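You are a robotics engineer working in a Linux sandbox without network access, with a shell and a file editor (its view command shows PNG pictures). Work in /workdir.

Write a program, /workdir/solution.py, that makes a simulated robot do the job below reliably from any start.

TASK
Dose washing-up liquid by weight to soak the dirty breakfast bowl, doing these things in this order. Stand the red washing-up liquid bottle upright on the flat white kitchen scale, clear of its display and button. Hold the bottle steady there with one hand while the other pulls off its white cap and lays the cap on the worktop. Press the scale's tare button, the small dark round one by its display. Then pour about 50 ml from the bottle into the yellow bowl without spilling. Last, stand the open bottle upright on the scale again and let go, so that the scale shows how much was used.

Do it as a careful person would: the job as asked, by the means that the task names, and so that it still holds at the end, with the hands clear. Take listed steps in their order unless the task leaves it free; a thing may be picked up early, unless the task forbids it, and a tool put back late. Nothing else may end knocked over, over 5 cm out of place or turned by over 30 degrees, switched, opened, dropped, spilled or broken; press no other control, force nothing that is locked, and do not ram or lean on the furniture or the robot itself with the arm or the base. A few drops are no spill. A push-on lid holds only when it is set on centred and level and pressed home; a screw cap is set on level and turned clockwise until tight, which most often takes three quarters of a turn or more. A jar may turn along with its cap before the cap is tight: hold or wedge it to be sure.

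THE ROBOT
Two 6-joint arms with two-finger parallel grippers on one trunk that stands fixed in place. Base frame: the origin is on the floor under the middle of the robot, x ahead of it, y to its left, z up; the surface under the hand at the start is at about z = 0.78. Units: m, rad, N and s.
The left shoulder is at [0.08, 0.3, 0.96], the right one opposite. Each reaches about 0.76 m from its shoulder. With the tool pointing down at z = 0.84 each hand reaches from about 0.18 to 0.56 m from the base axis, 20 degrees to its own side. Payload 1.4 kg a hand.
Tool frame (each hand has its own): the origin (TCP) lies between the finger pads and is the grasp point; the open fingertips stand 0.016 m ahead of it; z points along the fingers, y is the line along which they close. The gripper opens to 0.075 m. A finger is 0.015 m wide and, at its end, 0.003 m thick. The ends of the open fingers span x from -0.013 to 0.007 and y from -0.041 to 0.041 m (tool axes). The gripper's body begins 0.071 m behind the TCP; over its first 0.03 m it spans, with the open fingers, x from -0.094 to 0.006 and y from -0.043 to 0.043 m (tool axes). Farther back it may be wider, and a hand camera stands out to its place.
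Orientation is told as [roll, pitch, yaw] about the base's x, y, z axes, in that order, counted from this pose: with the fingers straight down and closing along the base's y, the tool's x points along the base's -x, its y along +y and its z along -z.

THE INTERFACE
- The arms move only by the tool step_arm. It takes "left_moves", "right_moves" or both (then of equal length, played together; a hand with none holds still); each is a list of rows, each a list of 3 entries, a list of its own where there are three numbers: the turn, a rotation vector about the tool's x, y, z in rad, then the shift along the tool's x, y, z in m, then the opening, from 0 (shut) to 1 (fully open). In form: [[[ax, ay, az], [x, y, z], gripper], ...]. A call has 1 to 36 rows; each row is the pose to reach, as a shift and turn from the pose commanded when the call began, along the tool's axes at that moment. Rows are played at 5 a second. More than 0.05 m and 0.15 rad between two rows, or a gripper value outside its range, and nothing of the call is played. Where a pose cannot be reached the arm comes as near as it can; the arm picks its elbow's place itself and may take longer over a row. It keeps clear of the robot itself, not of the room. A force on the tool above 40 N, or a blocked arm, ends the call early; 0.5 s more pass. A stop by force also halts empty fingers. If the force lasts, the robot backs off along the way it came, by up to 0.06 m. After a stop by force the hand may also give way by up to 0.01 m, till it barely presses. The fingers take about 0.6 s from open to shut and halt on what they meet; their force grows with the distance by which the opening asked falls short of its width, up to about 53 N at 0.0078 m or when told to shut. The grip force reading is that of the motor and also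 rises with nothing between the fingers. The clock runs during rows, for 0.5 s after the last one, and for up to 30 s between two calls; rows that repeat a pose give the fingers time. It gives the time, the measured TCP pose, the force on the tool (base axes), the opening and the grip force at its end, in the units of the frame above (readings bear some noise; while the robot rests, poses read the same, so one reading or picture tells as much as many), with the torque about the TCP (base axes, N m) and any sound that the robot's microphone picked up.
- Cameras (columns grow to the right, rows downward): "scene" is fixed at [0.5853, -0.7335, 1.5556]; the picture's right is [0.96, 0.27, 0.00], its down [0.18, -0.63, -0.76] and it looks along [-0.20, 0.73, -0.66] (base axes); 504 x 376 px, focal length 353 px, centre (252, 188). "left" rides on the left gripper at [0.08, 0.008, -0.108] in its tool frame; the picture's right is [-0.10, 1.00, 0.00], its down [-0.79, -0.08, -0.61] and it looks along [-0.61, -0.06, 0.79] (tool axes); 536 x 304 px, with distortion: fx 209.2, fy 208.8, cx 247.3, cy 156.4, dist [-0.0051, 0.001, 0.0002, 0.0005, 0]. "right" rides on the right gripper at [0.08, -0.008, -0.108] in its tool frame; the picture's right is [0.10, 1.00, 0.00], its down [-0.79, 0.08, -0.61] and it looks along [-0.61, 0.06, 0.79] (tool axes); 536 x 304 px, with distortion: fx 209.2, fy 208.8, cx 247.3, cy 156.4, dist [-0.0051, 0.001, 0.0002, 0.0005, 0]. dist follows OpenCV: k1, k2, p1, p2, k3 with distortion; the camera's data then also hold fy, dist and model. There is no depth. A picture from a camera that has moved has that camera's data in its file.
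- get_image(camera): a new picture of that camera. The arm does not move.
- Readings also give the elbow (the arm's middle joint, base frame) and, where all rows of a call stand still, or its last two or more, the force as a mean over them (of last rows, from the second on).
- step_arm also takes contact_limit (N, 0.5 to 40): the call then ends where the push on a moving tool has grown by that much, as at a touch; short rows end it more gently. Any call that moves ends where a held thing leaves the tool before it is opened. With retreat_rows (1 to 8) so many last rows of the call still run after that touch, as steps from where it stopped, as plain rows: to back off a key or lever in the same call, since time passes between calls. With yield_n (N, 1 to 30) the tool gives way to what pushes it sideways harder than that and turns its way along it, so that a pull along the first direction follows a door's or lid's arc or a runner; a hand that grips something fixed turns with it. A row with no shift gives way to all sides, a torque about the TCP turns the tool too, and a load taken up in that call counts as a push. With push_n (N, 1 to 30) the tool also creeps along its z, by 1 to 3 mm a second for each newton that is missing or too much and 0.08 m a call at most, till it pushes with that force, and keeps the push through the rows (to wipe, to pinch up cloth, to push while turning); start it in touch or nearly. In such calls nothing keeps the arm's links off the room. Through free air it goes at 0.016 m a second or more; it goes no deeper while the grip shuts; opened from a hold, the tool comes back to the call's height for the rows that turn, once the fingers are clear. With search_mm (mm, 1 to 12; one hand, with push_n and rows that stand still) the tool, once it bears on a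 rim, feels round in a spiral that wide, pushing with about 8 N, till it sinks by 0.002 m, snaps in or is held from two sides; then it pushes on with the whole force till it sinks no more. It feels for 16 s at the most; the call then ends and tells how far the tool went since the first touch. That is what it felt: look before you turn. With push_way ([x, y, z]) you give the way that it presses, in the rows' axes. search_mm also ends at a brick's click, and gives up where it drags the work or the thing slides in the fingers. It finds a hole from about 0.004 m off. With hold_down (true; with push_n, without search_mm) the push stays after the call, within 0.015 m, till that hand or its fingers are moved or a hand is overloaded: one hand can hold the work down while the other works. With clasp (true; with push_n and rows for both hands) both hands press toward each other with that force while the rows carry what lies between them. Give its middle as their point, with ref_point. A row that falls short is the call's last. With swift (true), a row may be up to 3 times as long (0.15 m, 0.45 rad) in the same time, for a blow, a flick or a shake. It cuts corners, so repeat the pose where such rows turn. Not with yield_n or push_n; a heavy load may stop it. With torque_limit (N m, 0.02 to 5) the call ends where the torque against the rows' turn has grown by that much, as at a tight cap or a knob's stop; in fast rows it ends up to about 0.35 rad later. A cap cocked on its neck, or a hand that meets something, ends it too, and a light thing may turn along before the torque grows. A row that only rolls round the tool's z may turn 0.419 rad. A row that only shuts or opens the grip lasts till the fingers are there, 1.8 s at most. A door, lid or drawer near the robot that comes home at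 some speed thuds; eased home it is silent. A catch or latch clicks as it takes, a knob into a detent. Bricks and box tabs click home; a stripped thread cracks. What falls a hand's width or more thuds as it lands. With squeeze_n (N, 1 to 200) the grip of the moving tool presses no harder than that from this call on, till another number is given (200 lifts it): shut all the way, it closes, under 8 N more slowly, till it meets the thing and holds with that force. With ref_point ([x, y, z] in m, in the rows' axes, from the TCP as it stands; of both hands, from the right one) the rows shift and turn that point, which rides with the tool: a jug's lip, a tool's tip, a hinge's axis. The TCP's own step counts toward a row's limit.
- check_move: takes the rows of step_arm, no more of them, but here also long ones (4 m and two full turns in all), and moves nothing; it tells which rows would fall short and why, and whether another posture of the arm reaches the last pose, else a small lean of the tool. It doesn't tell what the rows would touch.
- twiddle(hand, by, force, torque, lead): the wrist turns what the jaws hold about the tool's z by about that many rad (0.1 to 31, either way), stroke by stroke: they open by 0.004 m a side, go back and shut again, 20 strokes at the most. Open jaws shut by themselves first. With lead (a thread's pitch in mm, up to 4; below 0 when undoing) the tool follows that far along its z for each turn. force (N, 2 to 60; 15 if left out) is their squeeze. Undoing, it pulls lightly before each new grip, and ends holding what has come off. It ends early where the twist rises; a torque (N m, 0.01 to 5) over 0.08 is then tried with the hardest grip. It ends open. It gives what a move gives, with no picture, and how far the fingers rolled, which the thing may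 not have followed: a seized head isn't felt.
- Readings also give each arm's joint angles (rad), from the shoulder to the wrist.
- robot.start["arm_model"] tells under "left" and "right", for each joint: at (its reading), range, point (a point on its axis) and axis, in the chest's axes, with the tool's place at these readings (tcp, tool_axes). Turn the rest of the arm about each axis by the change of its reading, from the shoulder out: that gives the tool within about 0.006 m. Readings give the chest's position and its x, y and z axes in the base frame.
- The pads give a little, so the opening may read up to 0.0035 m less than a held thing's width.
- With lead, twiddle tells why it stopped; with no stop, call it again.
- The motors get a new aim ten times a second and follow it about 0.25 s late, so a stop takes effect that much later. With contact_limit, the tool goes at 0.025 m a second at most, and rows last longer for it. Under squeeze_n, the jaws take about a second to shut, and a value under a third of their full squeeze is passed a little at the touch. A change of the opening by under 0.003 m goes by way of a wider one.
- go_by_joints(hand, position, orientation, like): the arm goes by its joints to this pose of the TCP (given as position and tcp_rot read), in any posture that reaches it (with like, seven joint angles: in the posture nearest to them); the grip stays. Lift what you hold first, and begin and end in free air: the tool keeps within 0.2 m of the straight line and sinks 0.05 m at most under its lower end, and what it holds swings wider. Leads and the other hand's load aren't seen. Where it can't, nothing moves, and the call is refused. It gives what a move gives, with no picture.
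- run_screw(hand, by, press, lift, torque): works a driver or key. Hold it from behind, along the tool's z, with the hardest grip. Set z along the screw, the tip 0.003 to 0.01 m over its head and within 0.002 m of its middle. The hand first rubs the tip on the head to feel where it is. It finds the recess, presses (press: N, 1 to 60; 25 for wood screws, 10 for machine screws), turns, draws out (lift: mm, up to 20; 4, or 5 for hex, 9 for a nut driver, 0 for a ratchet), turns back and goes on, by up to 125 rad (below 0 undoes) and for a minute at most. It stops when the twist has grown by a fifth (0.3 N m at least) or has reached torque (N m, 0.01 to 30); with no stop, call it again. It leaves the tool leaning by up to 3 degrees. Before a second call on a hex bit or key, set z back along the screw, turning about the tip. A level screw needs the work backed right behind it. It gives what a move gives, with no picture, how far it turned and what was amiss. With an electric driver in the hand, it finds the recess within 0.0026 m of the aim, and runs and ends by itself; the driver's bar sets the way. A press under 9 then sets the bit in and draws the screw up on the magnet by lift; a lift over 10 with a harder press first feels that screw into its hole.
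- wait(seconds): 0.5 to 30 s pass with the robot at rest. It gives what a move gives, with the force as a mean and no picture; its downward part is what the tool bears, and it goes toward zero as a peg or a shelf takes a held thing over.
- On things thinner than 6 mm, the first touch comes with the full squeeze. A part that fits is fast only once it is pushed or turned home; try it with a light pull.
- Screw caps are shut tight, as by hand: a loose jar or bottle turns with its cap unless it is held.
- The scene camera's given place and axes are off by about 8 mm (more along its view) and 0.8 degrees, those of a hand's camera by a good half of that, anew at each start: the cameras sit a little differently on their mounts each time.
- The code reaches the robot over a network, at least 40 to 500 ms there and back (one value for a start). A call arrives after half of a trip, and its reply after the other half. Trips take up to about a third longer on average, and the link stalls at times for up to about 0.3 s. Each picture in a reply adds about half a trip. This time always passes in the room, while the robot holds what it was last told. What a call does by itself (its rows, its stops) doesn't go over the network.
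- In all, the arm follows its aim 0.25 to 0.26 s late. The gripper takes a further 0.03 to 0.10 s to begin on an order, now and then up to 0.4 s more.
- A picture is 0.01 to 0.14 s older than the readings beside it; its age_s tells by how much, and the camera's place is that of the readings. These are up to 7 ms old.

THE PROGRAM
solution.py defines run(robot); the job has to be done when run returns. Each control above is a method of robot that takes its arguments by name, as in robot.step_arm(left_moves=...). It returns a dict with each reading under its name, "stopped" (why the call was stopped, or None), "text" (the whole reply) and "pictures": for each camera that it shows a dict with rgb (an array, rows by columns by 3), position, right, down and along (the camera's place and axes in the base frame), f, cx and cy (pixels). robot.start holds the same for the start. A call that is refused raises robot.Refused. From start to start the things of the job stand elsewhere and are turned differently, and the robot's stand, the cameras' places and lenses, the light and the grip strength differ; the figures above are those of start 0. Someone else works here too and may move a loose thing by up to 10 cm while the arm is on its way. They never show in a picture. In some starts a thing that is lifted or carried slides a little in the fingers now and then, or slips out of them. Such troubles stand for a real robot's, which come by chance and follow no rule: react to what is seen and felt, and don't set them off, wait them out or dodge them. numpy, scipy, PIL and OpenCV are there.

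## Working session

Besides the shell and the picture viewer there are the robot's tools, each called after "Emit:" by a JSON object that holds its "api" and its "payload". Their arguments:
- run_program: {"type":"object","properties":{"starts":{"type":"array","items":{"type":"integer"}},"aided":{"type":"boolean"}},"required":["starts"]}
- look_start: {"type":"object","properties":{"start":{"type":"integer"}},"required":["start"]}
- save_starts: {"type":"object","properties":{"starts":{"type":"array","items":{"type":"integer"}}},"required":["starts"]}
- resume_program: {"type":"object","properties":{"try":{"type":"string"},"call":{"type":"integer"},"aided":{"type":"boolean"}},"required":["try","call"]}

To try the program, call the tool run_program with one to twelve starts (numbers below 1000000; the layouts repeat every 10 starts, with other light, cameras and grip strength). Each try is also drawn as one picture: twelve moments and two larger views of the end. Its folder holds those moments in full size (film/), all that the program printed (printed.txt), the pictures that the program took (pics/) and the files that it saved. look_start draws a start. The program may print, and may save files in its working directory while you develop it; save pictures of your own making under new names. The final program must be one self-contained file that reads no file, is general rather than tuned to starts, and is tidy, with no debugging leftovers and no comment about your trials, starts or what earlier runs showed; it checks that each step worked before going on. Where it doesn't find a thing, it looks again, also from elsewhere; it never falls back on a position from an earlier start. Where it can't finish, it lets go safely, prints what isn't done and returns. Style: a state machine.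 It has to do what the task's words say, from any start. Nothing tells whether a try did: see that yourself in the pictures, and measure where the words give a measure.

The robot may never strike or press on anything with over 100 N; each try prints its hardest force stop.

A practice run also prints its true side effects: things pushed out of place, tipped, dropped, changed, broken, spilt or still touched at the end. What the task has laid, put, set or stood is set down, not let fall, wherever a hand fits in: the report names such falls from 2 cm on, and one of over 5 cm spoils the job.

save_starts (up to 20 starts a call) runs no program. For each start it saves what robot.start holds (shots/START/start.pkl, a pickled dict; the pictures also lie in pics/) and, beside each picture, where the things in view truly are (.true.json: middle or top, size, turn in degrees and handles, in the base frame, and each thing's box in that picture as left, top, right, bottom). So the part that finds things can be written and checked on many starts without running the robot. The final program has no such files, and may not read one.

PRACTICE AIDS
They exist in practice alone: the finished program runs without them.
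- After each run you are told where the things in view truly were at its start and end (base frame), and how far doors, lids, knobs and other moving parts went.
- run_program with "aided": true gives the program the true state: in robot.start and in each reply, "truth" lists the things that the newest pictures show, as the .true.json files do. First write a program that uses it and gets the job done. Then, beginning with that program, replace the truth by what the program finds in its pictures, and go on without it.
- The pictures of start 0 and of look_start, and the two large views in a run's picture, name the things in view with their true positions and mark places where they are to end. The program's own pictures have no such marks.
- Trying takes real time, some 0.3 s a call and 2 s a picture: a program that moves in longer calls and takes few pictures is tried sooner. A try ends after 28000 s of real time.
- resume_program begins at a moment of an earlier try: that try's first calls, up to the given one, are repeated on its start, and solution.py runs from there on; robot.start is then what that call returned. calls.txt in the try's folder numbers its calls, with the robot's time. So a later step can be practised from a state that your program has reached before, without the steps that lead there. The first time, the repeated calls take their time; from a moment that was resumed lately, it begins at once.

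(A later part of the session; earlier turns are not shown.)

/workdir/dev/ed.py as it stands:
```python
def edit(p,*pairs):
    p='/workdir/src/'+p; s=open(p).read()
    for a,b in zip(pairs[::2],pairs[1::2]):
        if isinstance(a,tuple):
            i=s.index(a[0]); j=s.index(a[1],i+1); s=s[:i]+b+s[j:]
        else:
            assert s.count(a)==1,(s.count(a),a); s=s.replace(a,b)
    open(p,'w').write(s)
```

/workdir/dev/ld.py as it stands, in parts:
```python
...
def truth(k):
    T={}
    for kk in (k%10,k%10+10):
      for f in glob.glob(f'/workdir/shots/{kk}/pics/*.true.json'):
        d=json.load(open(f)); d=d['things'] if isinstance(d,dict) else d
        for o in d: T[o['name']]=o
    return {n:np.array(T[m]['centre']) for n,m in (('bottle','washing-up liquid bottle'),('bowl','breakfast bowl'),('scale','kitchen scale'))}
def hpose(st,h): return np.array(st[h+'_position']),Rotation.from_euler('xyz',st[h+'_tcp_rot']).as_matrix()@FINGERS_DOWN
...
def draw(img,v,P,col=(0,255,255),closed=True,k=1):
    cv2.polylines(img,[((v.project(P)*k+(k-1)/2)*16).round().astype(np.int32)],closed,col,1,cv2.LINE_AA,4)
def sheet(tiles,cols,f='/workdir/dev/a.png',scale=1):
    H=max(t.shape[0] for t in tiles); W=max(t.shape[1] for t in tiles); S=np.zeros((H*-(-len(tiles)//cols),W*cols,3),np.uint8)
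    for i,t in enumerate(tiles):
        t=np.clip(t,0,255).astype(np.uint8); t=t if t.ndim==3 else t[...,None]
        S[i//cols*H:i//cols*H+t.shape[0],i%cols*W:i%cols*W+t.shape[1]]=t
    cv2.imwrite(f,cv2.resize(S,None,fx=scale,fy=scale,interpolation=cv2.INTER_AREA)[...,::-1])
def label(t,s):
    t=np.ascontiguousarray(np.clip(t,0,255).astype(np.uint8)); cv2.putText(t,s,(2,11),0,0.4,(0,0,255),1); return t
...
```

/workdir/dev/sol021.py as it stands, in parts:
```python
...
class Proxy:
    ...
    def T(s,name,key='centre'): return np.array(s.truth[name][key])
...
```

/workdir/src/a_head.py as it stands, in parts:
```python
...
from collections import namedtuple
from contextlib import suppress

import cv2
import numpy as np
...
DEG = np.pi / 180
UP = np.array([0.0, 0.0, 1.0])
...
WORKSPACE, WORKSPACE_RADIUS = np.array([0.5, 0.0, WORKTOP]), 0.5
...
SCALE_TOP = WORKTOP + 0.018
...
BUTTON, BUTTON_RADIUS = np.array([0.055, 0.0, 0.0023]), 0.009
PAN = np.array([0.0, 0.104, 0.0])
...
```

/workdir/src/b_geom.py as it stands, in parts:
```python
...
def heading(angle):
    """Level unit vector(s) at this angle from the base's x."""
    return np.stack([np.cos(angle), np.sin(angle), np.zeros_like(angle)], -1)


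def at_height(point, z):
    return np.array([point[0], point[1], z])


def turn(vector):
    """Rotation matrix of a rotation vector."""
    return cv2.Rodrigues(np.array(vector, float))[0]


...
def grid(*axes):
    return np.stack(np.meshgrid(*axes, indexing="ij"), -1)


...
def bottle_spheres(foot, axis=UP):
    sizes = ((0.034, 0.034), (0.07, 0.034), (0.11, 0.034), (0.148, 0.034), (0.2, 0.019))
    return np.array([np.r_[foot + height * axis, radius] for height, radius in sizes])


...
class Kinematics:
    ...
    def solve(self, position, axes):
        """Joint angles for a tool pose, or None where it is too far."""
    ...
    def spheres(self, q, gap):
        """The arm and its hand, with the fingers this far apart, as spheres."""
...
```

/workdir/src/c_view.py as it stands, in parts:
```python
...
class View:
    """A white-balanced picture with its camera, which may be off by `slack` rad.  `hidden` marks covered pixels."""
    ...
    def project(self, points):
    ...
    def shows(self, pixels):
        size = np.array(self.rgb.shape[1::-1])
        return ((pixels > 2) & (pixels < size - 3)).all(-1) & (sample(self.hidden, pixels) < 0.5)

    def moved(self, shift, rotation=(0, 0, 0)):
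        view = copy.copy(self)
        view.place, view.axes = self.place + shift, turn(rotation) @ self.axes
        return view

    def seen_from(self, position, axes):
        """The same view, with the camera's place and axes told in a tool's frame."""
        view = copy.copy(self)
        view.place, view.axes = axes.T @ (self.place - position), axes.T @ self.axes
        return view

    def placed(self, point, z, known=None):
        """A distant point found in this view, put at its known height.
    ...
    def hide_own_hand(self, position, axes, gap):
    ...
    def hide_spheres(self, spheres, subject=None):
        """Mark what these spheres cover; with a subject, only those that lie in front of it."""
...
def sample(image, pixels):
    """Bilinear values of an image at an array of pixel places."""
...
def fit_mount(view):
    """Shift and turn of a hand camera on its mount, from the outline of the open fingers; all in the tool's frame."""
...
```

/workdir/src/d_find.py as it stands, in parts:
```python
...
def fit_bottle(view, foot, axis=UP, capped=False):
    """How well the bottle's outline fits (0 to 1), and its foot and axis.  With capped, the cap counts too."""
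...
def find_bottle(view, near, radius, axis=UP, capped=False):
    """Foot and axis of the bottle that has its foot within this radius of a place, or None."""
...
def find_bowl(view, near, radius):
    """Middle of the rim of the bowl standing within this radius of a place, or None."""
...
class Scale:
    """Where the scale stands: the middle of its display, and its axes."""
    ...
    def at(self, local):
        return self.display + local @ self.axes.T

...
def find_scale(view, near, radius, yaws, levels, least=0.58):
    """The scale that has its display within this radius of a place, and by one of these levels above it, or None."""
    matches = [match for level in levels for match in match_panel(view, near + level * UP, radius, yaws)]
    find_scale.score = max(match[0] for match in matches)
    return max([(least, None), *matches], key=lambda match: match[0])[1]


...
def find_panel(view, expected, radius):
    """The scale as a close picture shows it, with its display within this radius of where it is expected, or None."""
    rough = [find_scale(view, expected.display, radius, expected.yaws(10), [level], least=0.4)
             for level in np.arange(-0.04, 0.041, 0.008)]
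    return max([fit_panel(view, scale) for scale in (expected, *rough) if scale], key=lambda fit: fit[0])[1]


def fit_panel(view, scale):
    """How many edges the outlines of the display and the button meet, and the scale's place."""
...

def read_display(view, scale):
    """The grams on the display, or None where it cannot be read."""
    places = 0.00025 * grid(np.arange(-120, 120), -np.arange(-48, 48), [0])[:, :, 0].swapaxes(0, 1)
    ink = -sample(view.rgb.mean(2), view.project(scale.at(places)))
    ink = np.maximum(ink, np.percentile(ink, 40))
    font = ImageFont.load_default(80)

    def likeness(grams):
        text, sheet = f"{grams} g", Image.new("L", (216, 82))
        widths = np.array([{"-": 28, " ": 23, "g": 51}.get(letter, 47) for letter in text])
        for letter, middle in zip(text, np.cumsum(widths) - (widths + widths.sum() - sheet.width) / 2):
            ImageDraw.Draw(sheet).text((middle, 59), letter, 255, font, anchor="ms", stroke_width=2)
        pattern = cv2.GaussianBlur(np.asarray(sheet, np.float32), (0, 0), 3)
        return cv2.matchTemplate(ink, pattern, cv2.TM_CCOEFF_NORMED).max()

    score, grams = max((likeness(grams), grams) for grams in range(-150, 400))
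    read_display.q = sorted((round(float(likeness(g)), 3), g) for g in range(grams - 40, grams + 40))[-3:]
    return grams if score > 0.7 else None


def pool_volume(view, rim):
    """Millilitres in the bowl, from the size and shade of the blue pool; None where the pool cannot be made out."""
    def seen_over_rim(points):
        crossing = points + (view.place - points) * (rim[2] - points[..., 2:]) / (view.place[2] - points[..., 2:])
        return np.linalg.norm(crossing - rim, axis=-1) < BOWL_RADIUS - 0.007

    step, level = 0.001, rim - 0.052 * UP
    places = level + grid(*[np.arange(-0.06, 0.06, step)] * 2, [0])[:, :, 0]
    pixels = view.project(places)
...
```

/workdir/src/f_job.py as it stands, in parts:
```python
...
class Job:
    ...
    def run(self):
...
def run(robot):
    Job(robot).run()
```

View /workdir/dev/a.png

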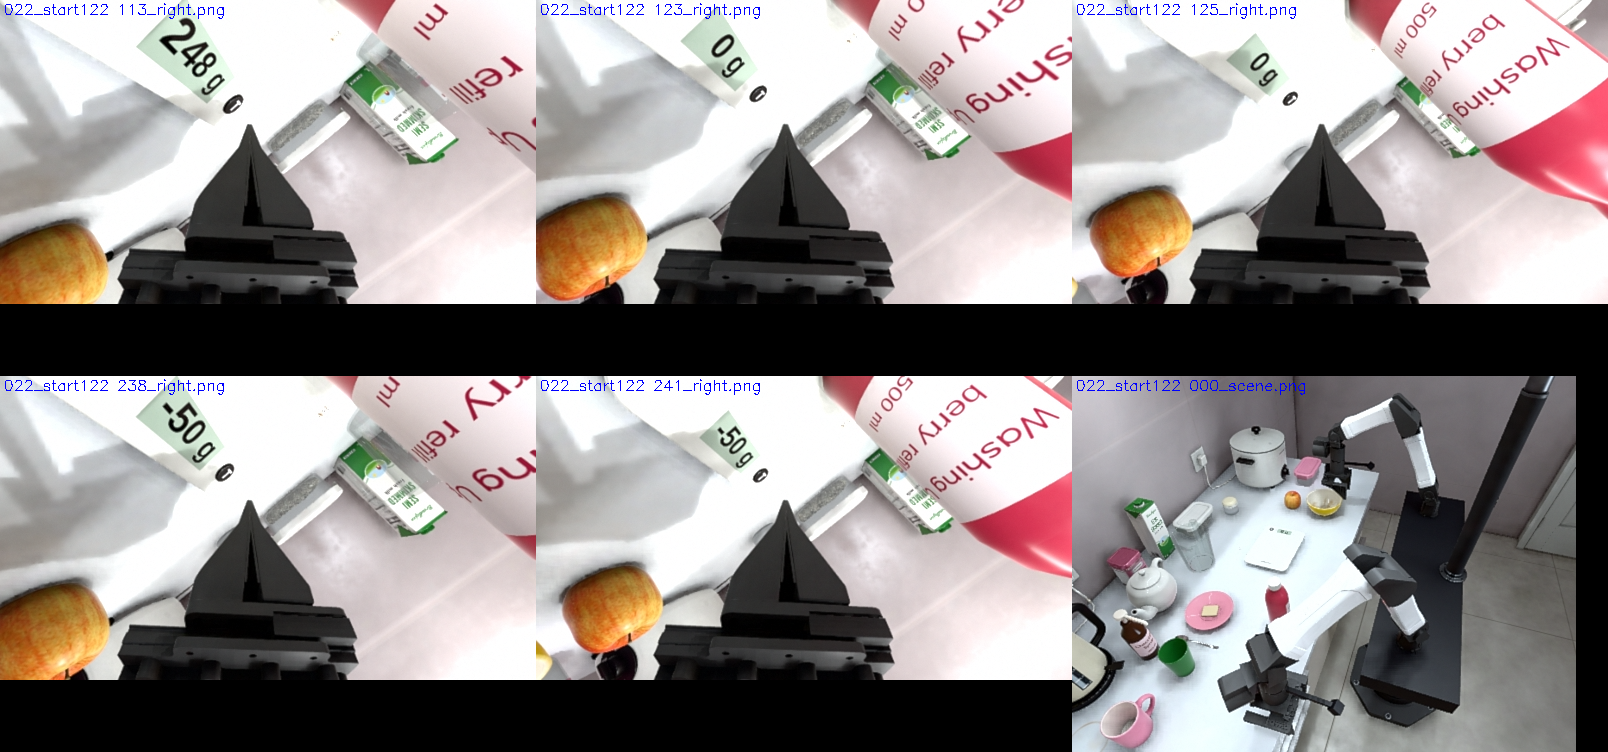

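Emit:
{"api": "save_starts", "payload": {"starts": [500,501,502,503,504,505,506,507,508,509,510,511,512,513,514,515,516,517,518,122]}}

```text
shots/500: start.pkl, pics/000_scene.true.json, pics/000_right.true.json, pics/000_left.true.json
shots/501: start.pkl, pics/000_scene.true.json, pics/000_right.true.json, pics/000_left.true.json
shots/502: start.pkl, pics/000_scene.true.json, pics/000_right.true.json, pics/000_left.true.json
shots/503: start.pkl, pics/000_scene.true.json, pics/000_right.true.json, pics/000_left.true.json
shots/504: start.pkl, pics/000_scene.true.json, pics/000_right.true.json, pics/000_left.true.json
shots/505: start.pkl, pics/000_scene.true.json, pics/000_right.true.json, pics/000_left.true.json
shots/506: start.pkl, pics/000_scene.true.json, pics/000_right.true.json, pics/000_left.true.json
shots/507: start.pkl, pics/000_scene.true.json, pics/000_right.true.json, pics/000_left.true.json
shots/508: start.pkl, pics/000_scene.true.json, pics/000_right.true.json, pics/000_left.true.json
shots/509: start.pkl, pics/000_scene.true.json, pics/000_right.true.json, pics/000_left.true.json
shots/510: start.pkl, pics/000_scene.true.json, pics/000_right.true.json, pics/000_left.true.json
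shots/511: start.pkl, pics/000_scene.true.json, pics/000_right.true.json, pics/000_left.true.json
shots/512: start.pkl, pics/000_scene.true.json, pics/000_right.true.json, pics/000_left.true.json
shots/513: start.pkl, pics/000_scene.true.json, pics/000_right.true.json, pics/000_left.true.json
shots/514: start.pkl, pics/000_scene.true.json, pics/000_right.true.json, pics/000_left.true.json
shots/515: start.pkl, pics/000_scene.true.json, pics/000_right.true.json, pics/000_left.true.json
shots/516: start.pkl, pics/000_scene.true.json, pics/000_right.true.json, pics/000_left.true.json
shots/517: start.pkl, pics/000_scene.true.json, pics/000_right.true.json, pics/000_left.true.json
shots/518: start.pkl, pics/000_scene.true.json, pics/000_right.true.json, pics/000_left.true.json
shots/122: start.pkl, pics/000_scene.true.json, pics/000_right.true.json, pics/000_left.true.json
```

```bash
cd /workdir && ls shots | wc -l && cat > dev/t72.py <<'E'
import glob,cv2,numpy as np,os
O={c:[] for c in('left','right','scene')}
for d in glob.glob('shots/*'):
    for c in O:
        f=glob.glob(d+f'/pics/*{c}.png')
        if f: im=cv2.imread(f[0]); O[c].append((int(im.mean()),int(100*(im.min(2)>250).mean()),int(os.path.basename(d))))
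for c,v in O.items():
    v.sort(); print(c,len(v),np.percentile([a[0] for a in v],[10,50,90]),v[:5],v[-8:])
E
python3 dev/t72.py
```

```text
40
left 40 [123.9 136.  154.2] [(112, 0, 508), (122, 0, 513), (123, 0, 9), (123, 0, 504), (124, 0, 4)] [(153, 0, 517), (153, 16, 12), (154, 16, 512), (154, 24, 10), (156, 0, 507), (156, 2, 509), (165, 2, 17), (167, 16, 516)]
right 40 [127.  139.  154.3] [(122, 0, 516), (124, 0, 514), (126, 0, 16), (127, 0, 4), (127, 0, 500)] [(153, 0, 508), (154, 0, 2), (154, 0, 7), (154, 0, 501), (157, 0, 511), (159, 0, 11), (171, 8, 17), (177, 30, 122)]
scene 40 [110.  129.5 140.1] [(101, 0, 518), (107, 0, 6), (109, 0, 508), (110, 0, 1), (110, 0, 16)] [(139, 0, 12), (139, 6, 13), (140, 5, 3), (140, 9, 516), (141, 5, 513), (141, 14, 510), (145, 4, 7), (151, 16, 0)]
```

```bash
cd /workdir && cat > dev/t73.py <<'E'
exec(open('/workdir/dev/ld.py').read())
def load(run,i,gain=1,k=None):
    f=glob.glob(f'/workdir/runs/{run}/pics/{i:03d}_*.png')[0]; pic=json.load(open(f[:-3]+'json')); pic['rgb']=np.clip(cv2.imread(f)[...,::-1]*float(gain),0,255)
    st=pickle.load(open(f'/workdir/shots/{k or run.split("start")[1]}/start.pkl','rb')); p0,R0=hpose(st,'right'); c=View(st['pictures']['right']).seen_from(p0,R0); m=fit_mount(c)
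    v=View(pic); R=v.axes@c.axes.T; p=v.place-R@c.place; v=v.moved(R@m[:3],R@m[3:]); v.hide_own_hand(p,R,0); v.raw=pic['rgb']; return v
E122=Scale(np.array([.59,-.076,.798]),np.eye(3))
if __name__=='__main__':
  for i in (104,110,231,236,113,123,125,238,241):
    out=[]
    for g in (.9,1,1.04,1.08,1.12,1.2):
        v=load('022_start122',i,g); p=find_panel(v,E122,.08)
        if p: fit_panel(v,p)
        out.append('-' if p is None else f'{(p.at(BUTTON)*1e3).round().astype(int)}{tuple(map(int,fit_panel.q))}')
        if g==1 and p: base=p
    print(i,*out)
    if i in(110,236,113,241):
        for j in (i,{110:104,236:231}.get(i,i)):
            v=load('022_start122',j); c=sample(v.raw.astype(np.float32),v.project(base.at(grid(np.arange(-.027,.028,.002),np.arange(-.009,.01,.002),[0]).reshape(-1,3)))); c2=sample(v.rgb,v.project(base.at(grid(np.arange(-.027,.028,.002),np.arange(-.009,.01,.002),[0]).reshape(-1,3))))
            print('   ',j,np.percentile(c,65,axis=0),np.percentile(c2,65,axis=0),v.rgb.max())
E
python3 dev/t73.py
```

```text
104 [664 -74 784](20, 30) - - - - -
110 [662 -76 804](24, 34) [664 -75 803](24, 35) [658 -76 805](24, 36) [662 -76 804](23, 28) [676 -75 798](7, 25) -
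    110 [211.6142 229.2482 212.7431] [206.1177 228.141  212.7431] 248.37662
    104 [237.022  248.4246 238.5298] [227.1047 241.4981 235.7729] 244.33055
231 [713 -69 757](17, 33) - - - - -
236 [662 -76 804](24, 36) [662 -75 804](24, 35) [655 -76 807](24, 35) [663 -72 782](21, 34) - -
    236 [214.117  233.9462 215.606 ] [208.5556 232.7878 215.606 ] 248.37662
    231 [238.8184 251.6642 240.5717] [228.826  244.1702 239.154 ] 244.33055
113 [648 -72 808](24, 35) [648 -72 808](24, 35) [648 -72 808](24, 31) [648 -72 808](18, 22) - -
    113 [212.5818 235.1951 215.2405] [204.5091 232.9997 215.2405] 245.31645
    113 [212.5818 235.1951 215.2405] [204.5091 232.9997 215.2405] 245.31645
123 [648 -70 809](21, 36) [648 -70 809](22, 36) [648 -70 809](21, 36) [648 -70 809](21, 29) [649 -70 809](21, 28) -
125 [648 -70 809](24, 35) [647 -70 809](22, 35) [647 -70 809](22, 31) [648 -70 809](23, 20) - -
238 [648 -72 809](24, 35) [648 -72 809](24, 35) [648 -72 809](24, 35) [649 -72 808](24, 33) [649 -72 808](23, 27) [655 -73 804](14, 24)
241 [649 -71 808](24, 33) [649 -71 808](24, 29) [655 -71 805](24, 24) [655 -71 805](24, 22) - -
    241 [191.372  208.2727 191.9539] [184.8013 207.165  191.9539] 246.24463
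    241 [191.372  208.2727 191.9539] [184.8013 207.165  191.9539] 246.24463
```

Emit:
{"api": "save_starts", "payload": {"starts": [520,521,522,523,524,525,526,527,528,529,530,531,532,533,534,535,536,537,538,539]}}

```text
shots/520: start.pkl, pics/000_scene.true.json, pics/000_right.true.json, pics/000_left.true.json
shots/521: start.pkl, pics/000_scene.true.json, pics/000_right.true.json, pics/000_left.true.json
shots/522: start.pkl, pics/000_scene.true.json, pics/000_right.true.json, pics/000_left.true.json
shots/523: start.pkl, pics/000_scene.true.json, pics/000_right.true.json, pics/000_left.true.json
shots/524: start.pkl, pics/000_scene.true.json, pics/000_right.true.json, pics/000_left.true.json
shots/525: start.pkl, pics/000_scene.true.json, pics/000_right.true.json, pics/000_left.true.json
shots/526: start.pkl, pics/000_scene.true.json, pics/000_right.true.json, pics/000_left.true.json
shots/527: start.pkl, pics/000_scene.true.json, pics/000_right.true.json, pics/000_left.true.json
shots/528: start.pkl, pics/000_scene.true.json, pics/000_right.true.json, pics/000_left.true.json
shots/529: start.pkl, pics/000_scene.true.json, pics/000_right.true.json, pics/000_left.true.json
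shots/530: start.pkl, pics/000_scene.true.json, pics/000_right.true.json, pics/000_left.true.json
shots/531: start.pkl, pics/000_scene.true.json, pics/000_right.true.json, pics/000_left.true.json
shots/532: start.pkl, pics/000_scene.true.json, pics/000_right.true.json, pics/000_left.true.json
shots/533: start.pkl, pics/000_scene.true.json, pics/000_right.true.json, pics/000_left.true.json
shots/534: start.pkl, pics/000_scene.true.json, pics/000_right.true.json, pics/000_left.true.json
shots/535: start.pkl, pics/000_scene.true.json, pics/000_right.true.json, pics/000_left.true.json
shots/536: start.pkl, pics/000_scene.true.json, pics/000_right.true.json, pics/000_left.true.json
shots/537: start.pkl, pics/000_scene.true.json, pics/000_right.true.json, pics/000_left.true.json
shots/538: start.pkl, pics/000_scene.true.json, pics/000_right.true.json, pics/000_left.true.json
shots/539: start.pkl, pics/000_scene.true.json, pics/000_right.true.json, pics/000_left.true.json
```

Emit:
{"api": "save_starts", "payload": {"starts": [540,541,542,543,544,545,546,547,548,549,550,551,552,553,554,555,556,557,558,559]}}

```text
shots/540: start.pkl, pics/000_scene.true.json, pics/000_right.true.json, pics/000_left.true.json
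shots/541: start.pkl, pics/000_scene.true.json, pics/000_right.true.json, pics/000_left.true.json
shots/542: start.pkl, pics/000_scene.true.json, pics/000_right.true.json, pics/000_left.true.json
shots/543: start.pkl, pics/000_scene.true.json, pics/000_right.true.json, pics/000_left.true.json
shots/544: start.pkl, pics/000_scene.true.json, pics/000_right.true.json, pics/000_left.true.json
shots/545: start.pkl, pics/000_scene.true.json, pics/000_right.true.json, pics/000_left.true.json
shots/546: start.pkl, pics/000_scene.true.json, pics/000_right.true.json, pics/000_left.true.json
shots/547: start.pkl, pics/000_scene.true.json, pics/000_right.true.json, pics/000_left.true.json
shots/548: start.pkl, pics/000_scene.true.json, pics/000_right.true.json, pics/000_left.true.json
shots/549: start.pkl, pics/000_scene.true.json, pics/000_right.true.json, pics/000_left.true.json
shots/550: start.pkl, pics/000_scene.true.json, pics/000_right.true.json, pics/000_left.true.json
shots/551: start.pkl, pics/000_scene.true.json, pics/000_right.true.json, pics/000_left.true.json
shots/552: start.pkl, pics/000_scene.true.json, pics/000_right.true.json, pics/000_left.true.json
shots/553: start.pkl, pics/000_scene.true.json, pics/000_right.true.json, pics/000_left.true.json
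shots/554: start.pkl, pics/000_scene.true.json, pics/000_right.true.json, pics/000_left.true.json
shots/555: start.pkl, pics/000_scene.true.json, pics/000_right.true.json, pics/000_left.true.json
shots/556: start.pkl, pics/000_scene.true.json, pics/000_right.true.json, pics/000_left.true.json
shots/557: start.pkl, pics/000_scene.true.json, pics/000_right.true.json, pics/000_left.true.json
shots/558: start.pkl, pics/000_scene.true.json, pics/000_right.true.json, pics/000_left.true.json
shots/559: start.pkl, pics/000_scene.true.json, pics/000_right.true.json, pics/000_left.true.json
```

Emit:
{"api": "save_starts", "payload": {"starts": [560,561,562,563,564,565,566,567,568,569,570,571,572,573,574,575,576,577,578,579]}}

```text
shots/560: start.pkl, pics/000_scene.true.json, pics/000_right.true.json, pics/000_left.true.json
shots/561: start.pkl, pics/000_scene.true.json, pics/000_right.true.json, pics/000_left.true.json
shots/562: start.pkl, pics/000_scene.true.json, pics/000_right.true.json, pics/000_left.true.json
shots/563: start.pkl, pics/000_scene.true.json, pics/000_right.true.json, pics/000_left.true.json
shots/564: start.pkl, pics/000_scene.true.json, pics/000_right.true.json, pics/000_left.true.json
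shots/565: start.pkl, pics/000_scene.true.json, pics/000_right.true.json, pics/000_left.true.json
shots/566: start.pkl, pics/000_scene.true.json, pics/000_right.true.json, pics/000_left.true.json
shots/567: start.pkl, pics/000_scene.true.json, pics/000_right.true.json, pics/000_left.true.json
shots/568: start.pkl, pics/000_scene.true.json, pics/000_right.true.json, pics/000_left.true.json
shots/569: start.pkl, pics/000_scene.true.json, pics/000_right.true.json, pics/000_left.true.json
shots/570: start.pkl, pics/000_scene.true.json, pics/000_right.true.json, pics/000_left.true.json
shots/571: start.pkl, pics/000_scene.true.json, pics/000_right.true.json, pics/000_left.true.json
shots/572: start.pkl, pics/000_scene.true.json, pics/000_right.true.json, pics/000_left.true.json
shots/573: start.pkl, pics/000_scene.true.json, pics/000_right.true.json, pics/000_left.true.json
shots/574: start.pkl, pics/000_scene.true.json, pics/000_right.true.json, pics/000_left.true.json
shots/575: start.pkl, pics/000_scene.true.json, pics/000_right.true.json, pics/000_left.true.json
shots/576: start.pkl, pics/000_scene.true.json, pics/000_right.true.json, pics/000_left.true.json
shots/577: start.pkl, pics/000_scene.true.json, pics/000_right.true.json, pics/000_left.true.json
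shots/578: start.pkl, pics/000_scene.true.json, pics/000_right.true.json, pics/000_left.true.json
shots/579: start.pkl, pics/000_scene.true.json, pics/000_right.true.json, pics/000_left.true.json
```

Emit:
{"api": "save_starts", "payload": {"starts": [580,581,582,583,584,585,586,587,588,589,590,591,592,593,594,595,596,597,598,599]}}

```text
shots/580: start.pkl, pics/000_scene.true.json, pics/000_right.true.json, pics/000_left.true.json
shots/581: start.pkl, pics/000_scene.true.json, pics/000_right.true.json, pics/000_left.true.json
shots/582: start.pkl, pics/000_scene.true.json, pics/000_right.true.json, pics/000_left.true.json
shots/583: start.pkl, pics/000_scene.true.json, pics/000_right.true.json, pics/000_left.true.json
shots/584: start.pkl, pics/000_scene.true.json, pics/000_right.true.json, pics/000_left.true.json
shots/585: start.pkl, pics/000_scene.true.json, pics/000_right.true.json, pics/000_left.true.json
shots/586: start.pkl, pics/000_scene.true.json, pics/000_right.true.json, pics/000_left.true.json
shots/587: start.pkl, pics/000_scene.true.json, pics/000_right.true.json, pics/000_left.true.json
shots/588: start.pkl, pics/000_scene.true.json, pics/000_right.true.json, pics/000_left.true.json
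shots/589: start.pkl, pics/000_scene.true.json, pics/000_right.true.json, pics/000_left.true.json
shots/590: start.pkl, pics/000_scene.true.json, pics/000_right.true.json, pics/000_left.true.json
shots/591: start.pkl, pics/000_scene.true.json, pics/000_right.true.json, pics/000_left.true.json
shots/592: start.pkl, pics/000_scene.true.json, pics/000_right.true.json, pics/000_left.true.json
shots/593: start.pkl, pics/000_scene.true.json, pics/000_right.true.json, pics/000_left.true.json
shots/594: start.pkl, pics/000_scene.true.json, pics/000_right.true.json, pics/000_left.true.json
shots/595: start.pkl, pics/000_scene.true.json, pics/000_right.true.json, pics/000_left.true.json
shots/596: start.pkl, pics/000_scene.true.json, pics/000_right.true.json, pics/000_left.true.json
shots/597: start.pkl, pics/000_scene.true.json, pics/000_right.true.json, pics/000_left.true.json
shots/598: start.pkl, pics/000_scene.true.json, pics/000_right.true.json, pics/000_left.true.json
shots/599: start.pkl, pics/000_scene.true.json, pics/000_right.true.json, pics/000_left.true.json
```

```bash
cd /workdir && python3 dev/t72.py
```

```text
left 120 [123. 137. 156.] [(108, 0, 536), (112, 0, 508), (114, 0, 594), (116, 0, 595), (118, 0, 525)] [(157, 5, 531), (159, 1, 549), (161, 5, 577), (162, 9, 583), (165, 1, 597), (165, 2, 17), (167, 16, 516), (172, 25, 572)]
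right 120 [127. 141. 164.] [(108, 0, 586), (114, 0, 543), (114, 0, 546), (116, 0, 566), (117, 0, 526)] [(169, 9, 567), (169, 11, 527), (171, 8, 17), (172, 2, 597), (173, 12, 591), (177, 30, 122), (179, 32, 549), (186, 32, 547)]
scene 120 [110. 127. 140.] [(75, 0, 596), (101, 0, 518), (103, 0, 526), (104, 0, 557), (106, 0, 546)] [(142, 0, 559), (142, 17, 564), (144, 2, 520), (145, 4, 7), (147, 16, 552), (150, 1, 584), (151, 16, 0), (151, 21, 548)]
```

```bash
cd /workdir && cat > dev/t74.py <<'E'
exec(open('/workdir/dev/ld.py').read())
from multiprocessing import Pool
cv2.setNumThreads(1)
def f(k):
    st=pickle.load(open(f'/workdir/shots/{k}/start.pkl','rb')); T=truth(k); v=View(st['pictures']['scene'],True)
    for h in KIN: v.hide_spheres(KIN[h].spheres(KIN[h].solve(*hpose(st,h)),.075))
    foot=at_height(T['bottle'],.78); sc=Scale(T['scale']+[0,-.086,.009],np.eye(3)); rim=at_height(T['bowl'],.848)
    vis=[v.shows(v.project(P)).mean() for P in (foot+np.outer(np.linspace(0,.2,10),UP),rim+.075*heading(np.arange(0,6.2,.3)),sc.at(np.outer(np.linspace(-.03,.065,10),[1,0,0])))]
    b=find_bottle(v,WORKSPACE+.01*UP,WORKSPACE_RADIUS); e=[None]*3
    if b: v.hide_spheres(bottle_spheres(*b)); e[0]=v.placed(b[0]+.1*(b[1]-UP),.78)-foot
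    r=find_bowl(v,WORKSPACE,WORKSPACE_RADIUS)
    if r is not None: e[1]=v.placed(r,.848)-rim
    vis[2]=v.shows(v.project(sc.at(np.outer(np.linspace(-.03,.065,10),[1,0,0])))).mean()
    s=find_scale(v,at_height(WORKSPACE,SCALE_TOP),.4,np.arange(-180,180,10)*DEG,[0])
    if s: e[2]=v.placed(s.at(PAN),.798)-sc.at(PAN)
    return k,[None if x is None else round(np.linalg.norm(x)*1e3) for x in e],np.round(vis,1),round(float(find_scale.score),2)
with Pool(2) as P: O=P.map(f,range(500,600))
for k,e,vis,s in O:
    if any((x is None and w>.55) or (x or 0)>45 for x,w in zip(e,vis)) or (s<.66 and vis[2]>.55): print(k,e,vis,s)
print([sum(o[1][i] is not None for o in O) for i in range(3)],[np.percentile([o[1][i] for o in O if o[1][i] is not None],[50,90,100]) for i in range(3)])
E
ls shots/519 2>/dev/null || sed -i 's/range(500,600)/[k for k in range(500,600) if k!=519]/' dev/t74.py; time python3 dev/t74.py
```

```text
518 [None, 14, 13] [1. 1. 1.] 0.86
523 [15, None, 10] [1.  0.3 1. ] 0.62
528 [None, 40, 39] [0.9 1.  1. ] 0.79
533 [20, 15, 16] [1.  0.4 0.7] 0.58
541 [46, 38, None] [1.  0.9 0.2] 0.0
551 [689, 17, None] [1.  0.9 0.8] 0.44
558 [37, 58, 52] [1. 1. 1.] 0.78
561 [23, 17, None] [1.  0.8 1. ] 0.39
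563 [48, 28, 20] [0.5 0.9 1. ] 0.82
568 [None, 18, 8] [1. 1. 1.] 0.83
570 [12, 11, None] [1.  0.9 0.6] 0.27
571 [10, 7, None] [1.  0.6 0.6] 0.34
582 [None, 7, 6] [1.  0.9 1. ] 0.84
588 [None, 8, 10] [1. 1. 1.] 0.85
[92, 97, 84] [array([ 15. ,  28.9, 689. ]), array([14. , 30.2, 58. ]), array([13., 30., 52.])]
real	2m19.022s
user	4m13.109s
sys	0m5.606s
```

```bash
cd /workdir && cat > dev/t75.py <<'E'
exec(open('/workdir/dev/ld.py').read())
tiles=[]
for k in map(int,sys.argv[1:]):
    st=pickle.load(open(f'/workdir/shots/{k}/start.pkl','rb')); T=truth(k); v=View(st['pictures']['scene'],True)
    for h in KIN: v.hide_spheres(KIN[h].spheres(KIN[h].solve(*hpose(st,h)),.075))
    foot=at_height(T['bottle'],.78); b=find_bottle(v,WORKSPACE+.01*UP,WORKSPACE_RADIUS); im=np.ascontiguousarray(v.rgb.astype(np.uint8))
    cv2.drawContours(im,cv2.findContours(v.hidden.astype(np.uint8),0,1)[0],-1,(0,0,255),1)
    q=fit_bottle(v,foot); print(k,'true',q[0],fit_bottle.q,v.place)
    if b: draw(im,v,np.array([b[0],b[0]+.2*b[1]])); print('  found',b[0],fit_bottle(v,*b)[0],fit_bottle.q)
    tiles.append(label(im,str(k)))
sheet(tiles,3)
E
python3 dev/t75.py 551 518 561 582 528 596
```

```text
551 true 0.14102654415135554 (np.float64(0.7183098591549296), np.float64(0.19633107126953417)) [ 0.3417 -0.9722  1.7014]
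  found [ 0.5715 -0.3962  0.7697] 0.39342578770996667 (np.float64(0.7428571428571429), np.float64(0.5296116373018782))
518 true 0.22419253445917242 (np.float64(0.7619047619047619), np.float64(0.2942527014776638)) [-0.034   0.8637  1.9697]
561 true 0.21381853472316184 (np.float64(0.7638888888888888), np.float64(0.27990790000123006)) [ 0.4488 -0.9855  1.6747]
  found [0.4206 0.2959 0.7543] 0.44923670343602384 (np.float64(0.7638888888888888), np.float64(0.5880916844980676))
582 true -6.253311676094392e-05 (np.float64(0.8703703703703703), np.float64(-7.184655968278664e-05)) [0.0964 0.7051 1.6832]
528 true -0.057930372008422513 (np.float64(0.18823529411764706), np.float64(-0.3077551012947446)) [-0.0145  0.6581  1.6544]
596 true 0.6331021395569294 (np.float64(0.7090909090909091), np.float64(0.8928363506572081)) [0.4731 0.7176 1.3947]
  found [0.4807 0.2869 0.7789] 0.6471083354609662 (np.float64(0.7247706422018348), np.float64(0.8928456780410801))
```

View /workdir/dev/a.png

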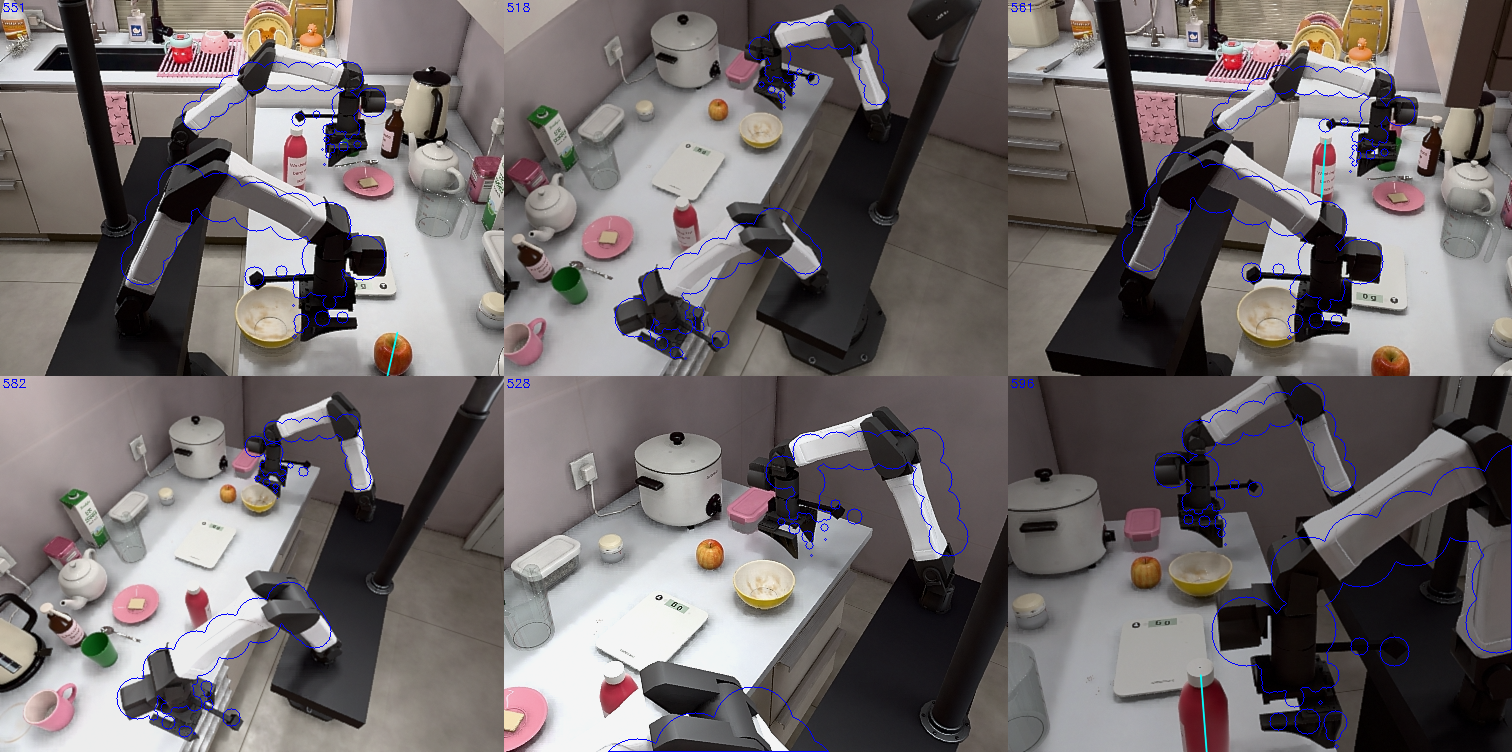

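```bash
cd /workdir && cp -r src /tmp/src022 && ls -la /tmp/panel*.pkl && python3 - <<'E'
exec(open('/workdir/dev/ed.py').read())
edit('a_head.py','from contextlib import suppress\n','from contextlib import suppress\nfrom functools import cache\n')
edit('d_find.py',('def read_display(','def pool_volume('),'''@cache
def lettering(grams):
    """The display's lettering for so many grams, drawn with four pixels to the millimetre."""
    text, sheet, font = f"{grams} g", Image.new("L", (216, 82)), ImageFont.load_default(80)
    widths = np.array([{"-": 28, " ": 23, "g": 51}.get(letter, 47) for letter in text])
    for letter, middle in zip(text, np.cumsum(widths) - (widths + widths.sum() - sheet.width) / 2):
        ImageDraw.Draw(sheet).text((middle, 59), letter, 255, font, anchor="ms", stroke_width=2)
    return cv2.GaussianBlur(np.asarray(sheet, np.float32) / 255, (0, 0), 3)


def likeliest_reading(view, scale):
    """How well the best of all letterings matches the display (1 at best), and its grams."""
    places = 0.00025 * grid(np.arange(-120, 120), -np.arange(-48, 48), [0])[:, :, 0].swapaxes(0, 1)
    ink = -sample(view.rgb.mean(2), view.project(scale.at(places)))
    ink = np.maximum(ink, np.percentile(ink, 40))
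    likeliest_reading.dbg = ink
    return max((cv2.matchTemplate(ink, lettering(grams), cv2.TM_CCOEFF_NORMED).max(), grams)
               for grams in range(-150, 400))


def read_display(view, scale):
    """The grams on the display, or None where it cannot be read."""
    score, grams = likeliest_reading(view, scale)
    read_display.q = score, grams
    return grams if score > 0.7 else None


''')
E
cat > dev/pan.py <<'E'
exec(open('/workdir/dev/t73.py').read().split("if __name__")[0])
import re,collections
from multiprocessing import Pool
cv2.setNumThreads(1)
A=[(r,i,vd,e,res) for r,i,s,vd,e,res,tb in pickle.load(open('/tmp/panel.pkl','rb'))]; prev=None
for r,i,s,vd,rough,res in pickle.load(open('/tmp/panel21.pkl','rb')):
    far=np.linalg.norm((vd['tool'][0]-res[0])[:2])>.115
    A.append((r,i,vd,(at_height(res[0],.8)+[.008,-.006,0],np.zeros(3)) if far else prev,res)); prev=res
def sc(br): R=turn(br[1]*DEG); return Scale(br[0]-R@BUTTON,R)
def vw(vd): v=View.__new__(View); v.__dict__=dict(vd); return v
E
cat > dev/t76.py <<'E'
exec(open('/workdir/dev/pan.py').read())
O=[];tiles=[]
for run,i,vd,exp,res in A[-90::2]:
    v=vw(vd); p=fit_panel(v,sc(res))[1]; t=time.time(); s,g=likeliest_reading(v,p); t=time.time()-t
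    loc=cv2.minMaxLoc(cv2.matchTemplate(likeliest_reading.dbg,lettering(g),cv2.TM_CCOEFF_NORMED))[3]; O.append((s,g,loc[0]-12,loc[1]-7,t))
    if len(tiles)<12: tiles.append(sample(v.rgb,v.project(p.at(0.00025*grid(np.arange(-140,280),-np.arange(-60,60),[0])[:,:,0].swapaxes(0,1)))))
O=np.array(O); print(O.mean(0),O.std(0),O.min(0)); print(O[:,1]); sheet(tiles,3)
E
python3 dev/t76.py
```

```text
-rw-r--r-- 1 agent agent 704200369 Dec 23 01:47 /tmp/panel.pkl
-rw-r--r-- 1 agent agent 221695971 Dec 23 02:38 /tmp/panel21.pklTraceback (most recent call last):
  File "/workdir/dev/t76.py", line 4, in <module>
    v=vw(vd); p=fit_panel(v,sc(res))[1]; t=time.time(); s,g=likeliest_reading(v,p); t=time.time()-t
                                                            ~~~~~~~~~~~~~~~~~^^^^^
  File "/workdir/src/d_find.py", line 342, in likeliest_reading
    ink = -sample(view.rgb.mean(2), view.project(scale.at(places)))
                                                 ^^^^^^^^
AttributeError: 'NoneType' object has no attribute 'at'
```

View /workdir/dev/a.png

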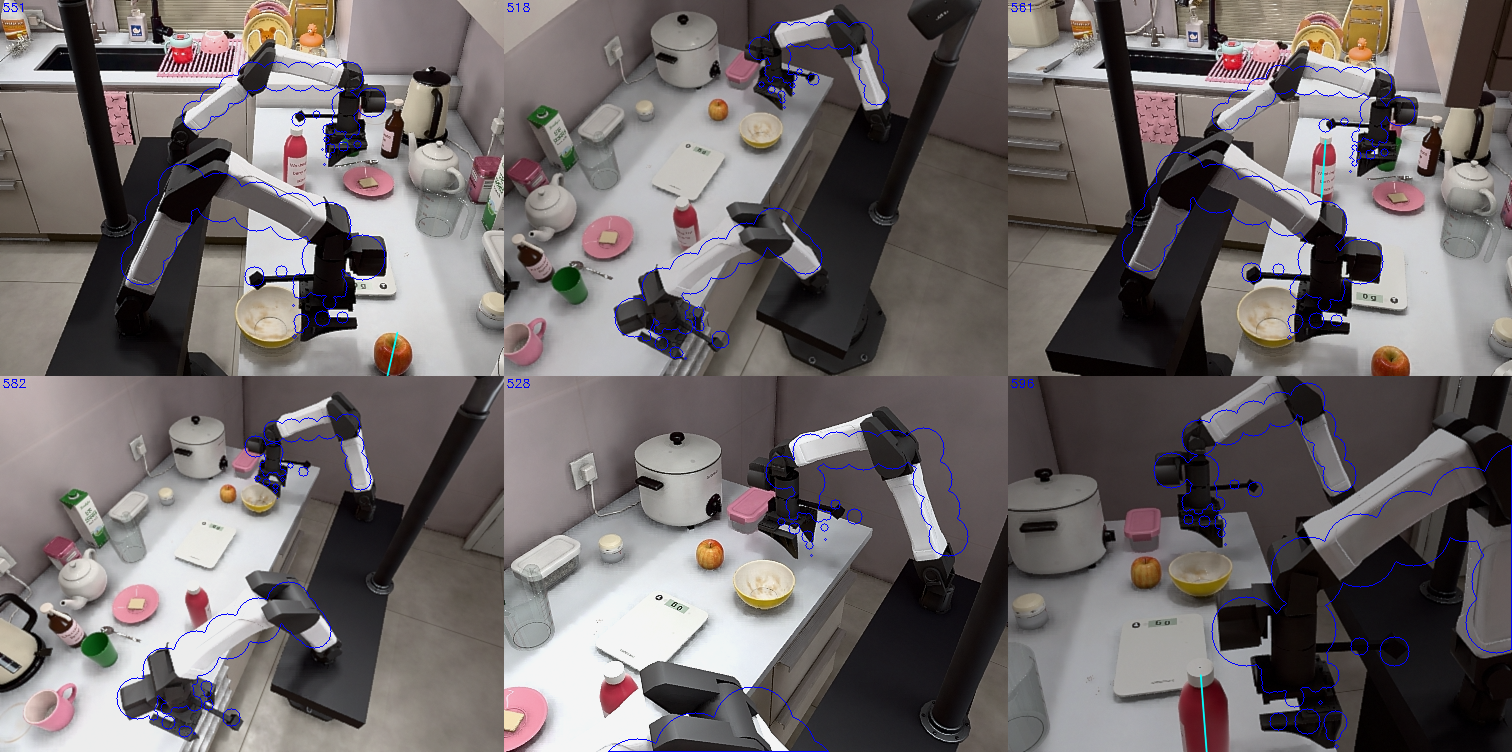

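```bash
cd /workdir && cat > dev/t76.py <<'E'
exec(open('/workdir/dev/pan.py').read())
def f(j):
    run,i,vd,exp,res=A[j]; v=vw(vd); e=sc(exp); p=find_panel(v,e,.07); t=time.time(); s,g=likeliest_reading(v,p); t=time.time()-t
    loc=cv2.minMaxLoc(cv2.matchTemplate(likeliest_reading.dbg,lettering(g),cv2.TM_CCOEFF_NORMED))[3]
    return run,i,{k:vd[k] for k in 'fixed slack rgb place axes focal centre distortion hidden'.split()},(e.display,e.axes),(p.display,p.axes),(s,g,loc[0]-12,loc[1]-7,t,np.linalg.norm(v.place-p.display))
with Pool(2) as P: R=P.map(f,list(range(len(A)-86,len(A)))+list(range(150,len(A)-86,3)))
pickle.dump(R,open('/tmp/pan.pkl','wb'))
O=np.array([r[-1] for r in R]); print(O.mean(0),O.std(0),O.min(0)); print(O[:,1]); print(O[:16,-1])
sheet([sample(r[2]['rgb'],vw(r[2]).project(Scale(*r[4]).at(0.00025*grid(np.arange(-140,280),-np.arange(-60,60),[0])[:,:,0].swapaxes(0,1)))) for r in R[:15]],3)
E
time python3 dev/t76.py
```

```text
[ 0.8618 45.9206 -0.381   2.0714  0.452   0.1766] [  0.0333 127.0625   0.7649   0.402    0.0527   0.045 ] [  0.7424 -54.      -2.       1.       0.4141   0.1079]
[-52. 248. 248.   0.   0. -52. -52. -52. 248. 248.   0.   0. -50. -50. -50. 248. 248.   0.   0. -47. -47. -47. 248. 248.   0.   0. -53. -53. -53. 248. 248.   0.   0. -53. -53. -53. 248. 248.   0.
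   0. -48. -48. -48. 248. 248.   0.   0. -51. -51. -51. 248. 248.   0.   0. -54. -54. -54. 248. 248.   0.   0. -52. -52. -52. -52. 248. 248.   0.   0. -52. -52. -52. 248. 248.   0.   0. -54. -54.
 -54. 248. 248.   0.   0. -48. -48. -48. -51. 248. -47. 248.   0. -53.   0. -52. 248. -49. 248.   0. -54.   0. -53. 248. -52. 248.   0. -52.   0. -52. 248. -48. 248.   0. -43. -49.   0. -50. 248.
 -50. 248.   0. -47.   0. -44. -50. 248. -52.]
[0.1708 0.2355 0.1285 0.1423 0.1671 0.23   0.1526 0.1695 0.246  0.133  0.151  0.1817 0.2499 0.1604 0.1779 0.246 ]
real	1m12.950s
user	2m18.814s
sys	0m2.097s
```

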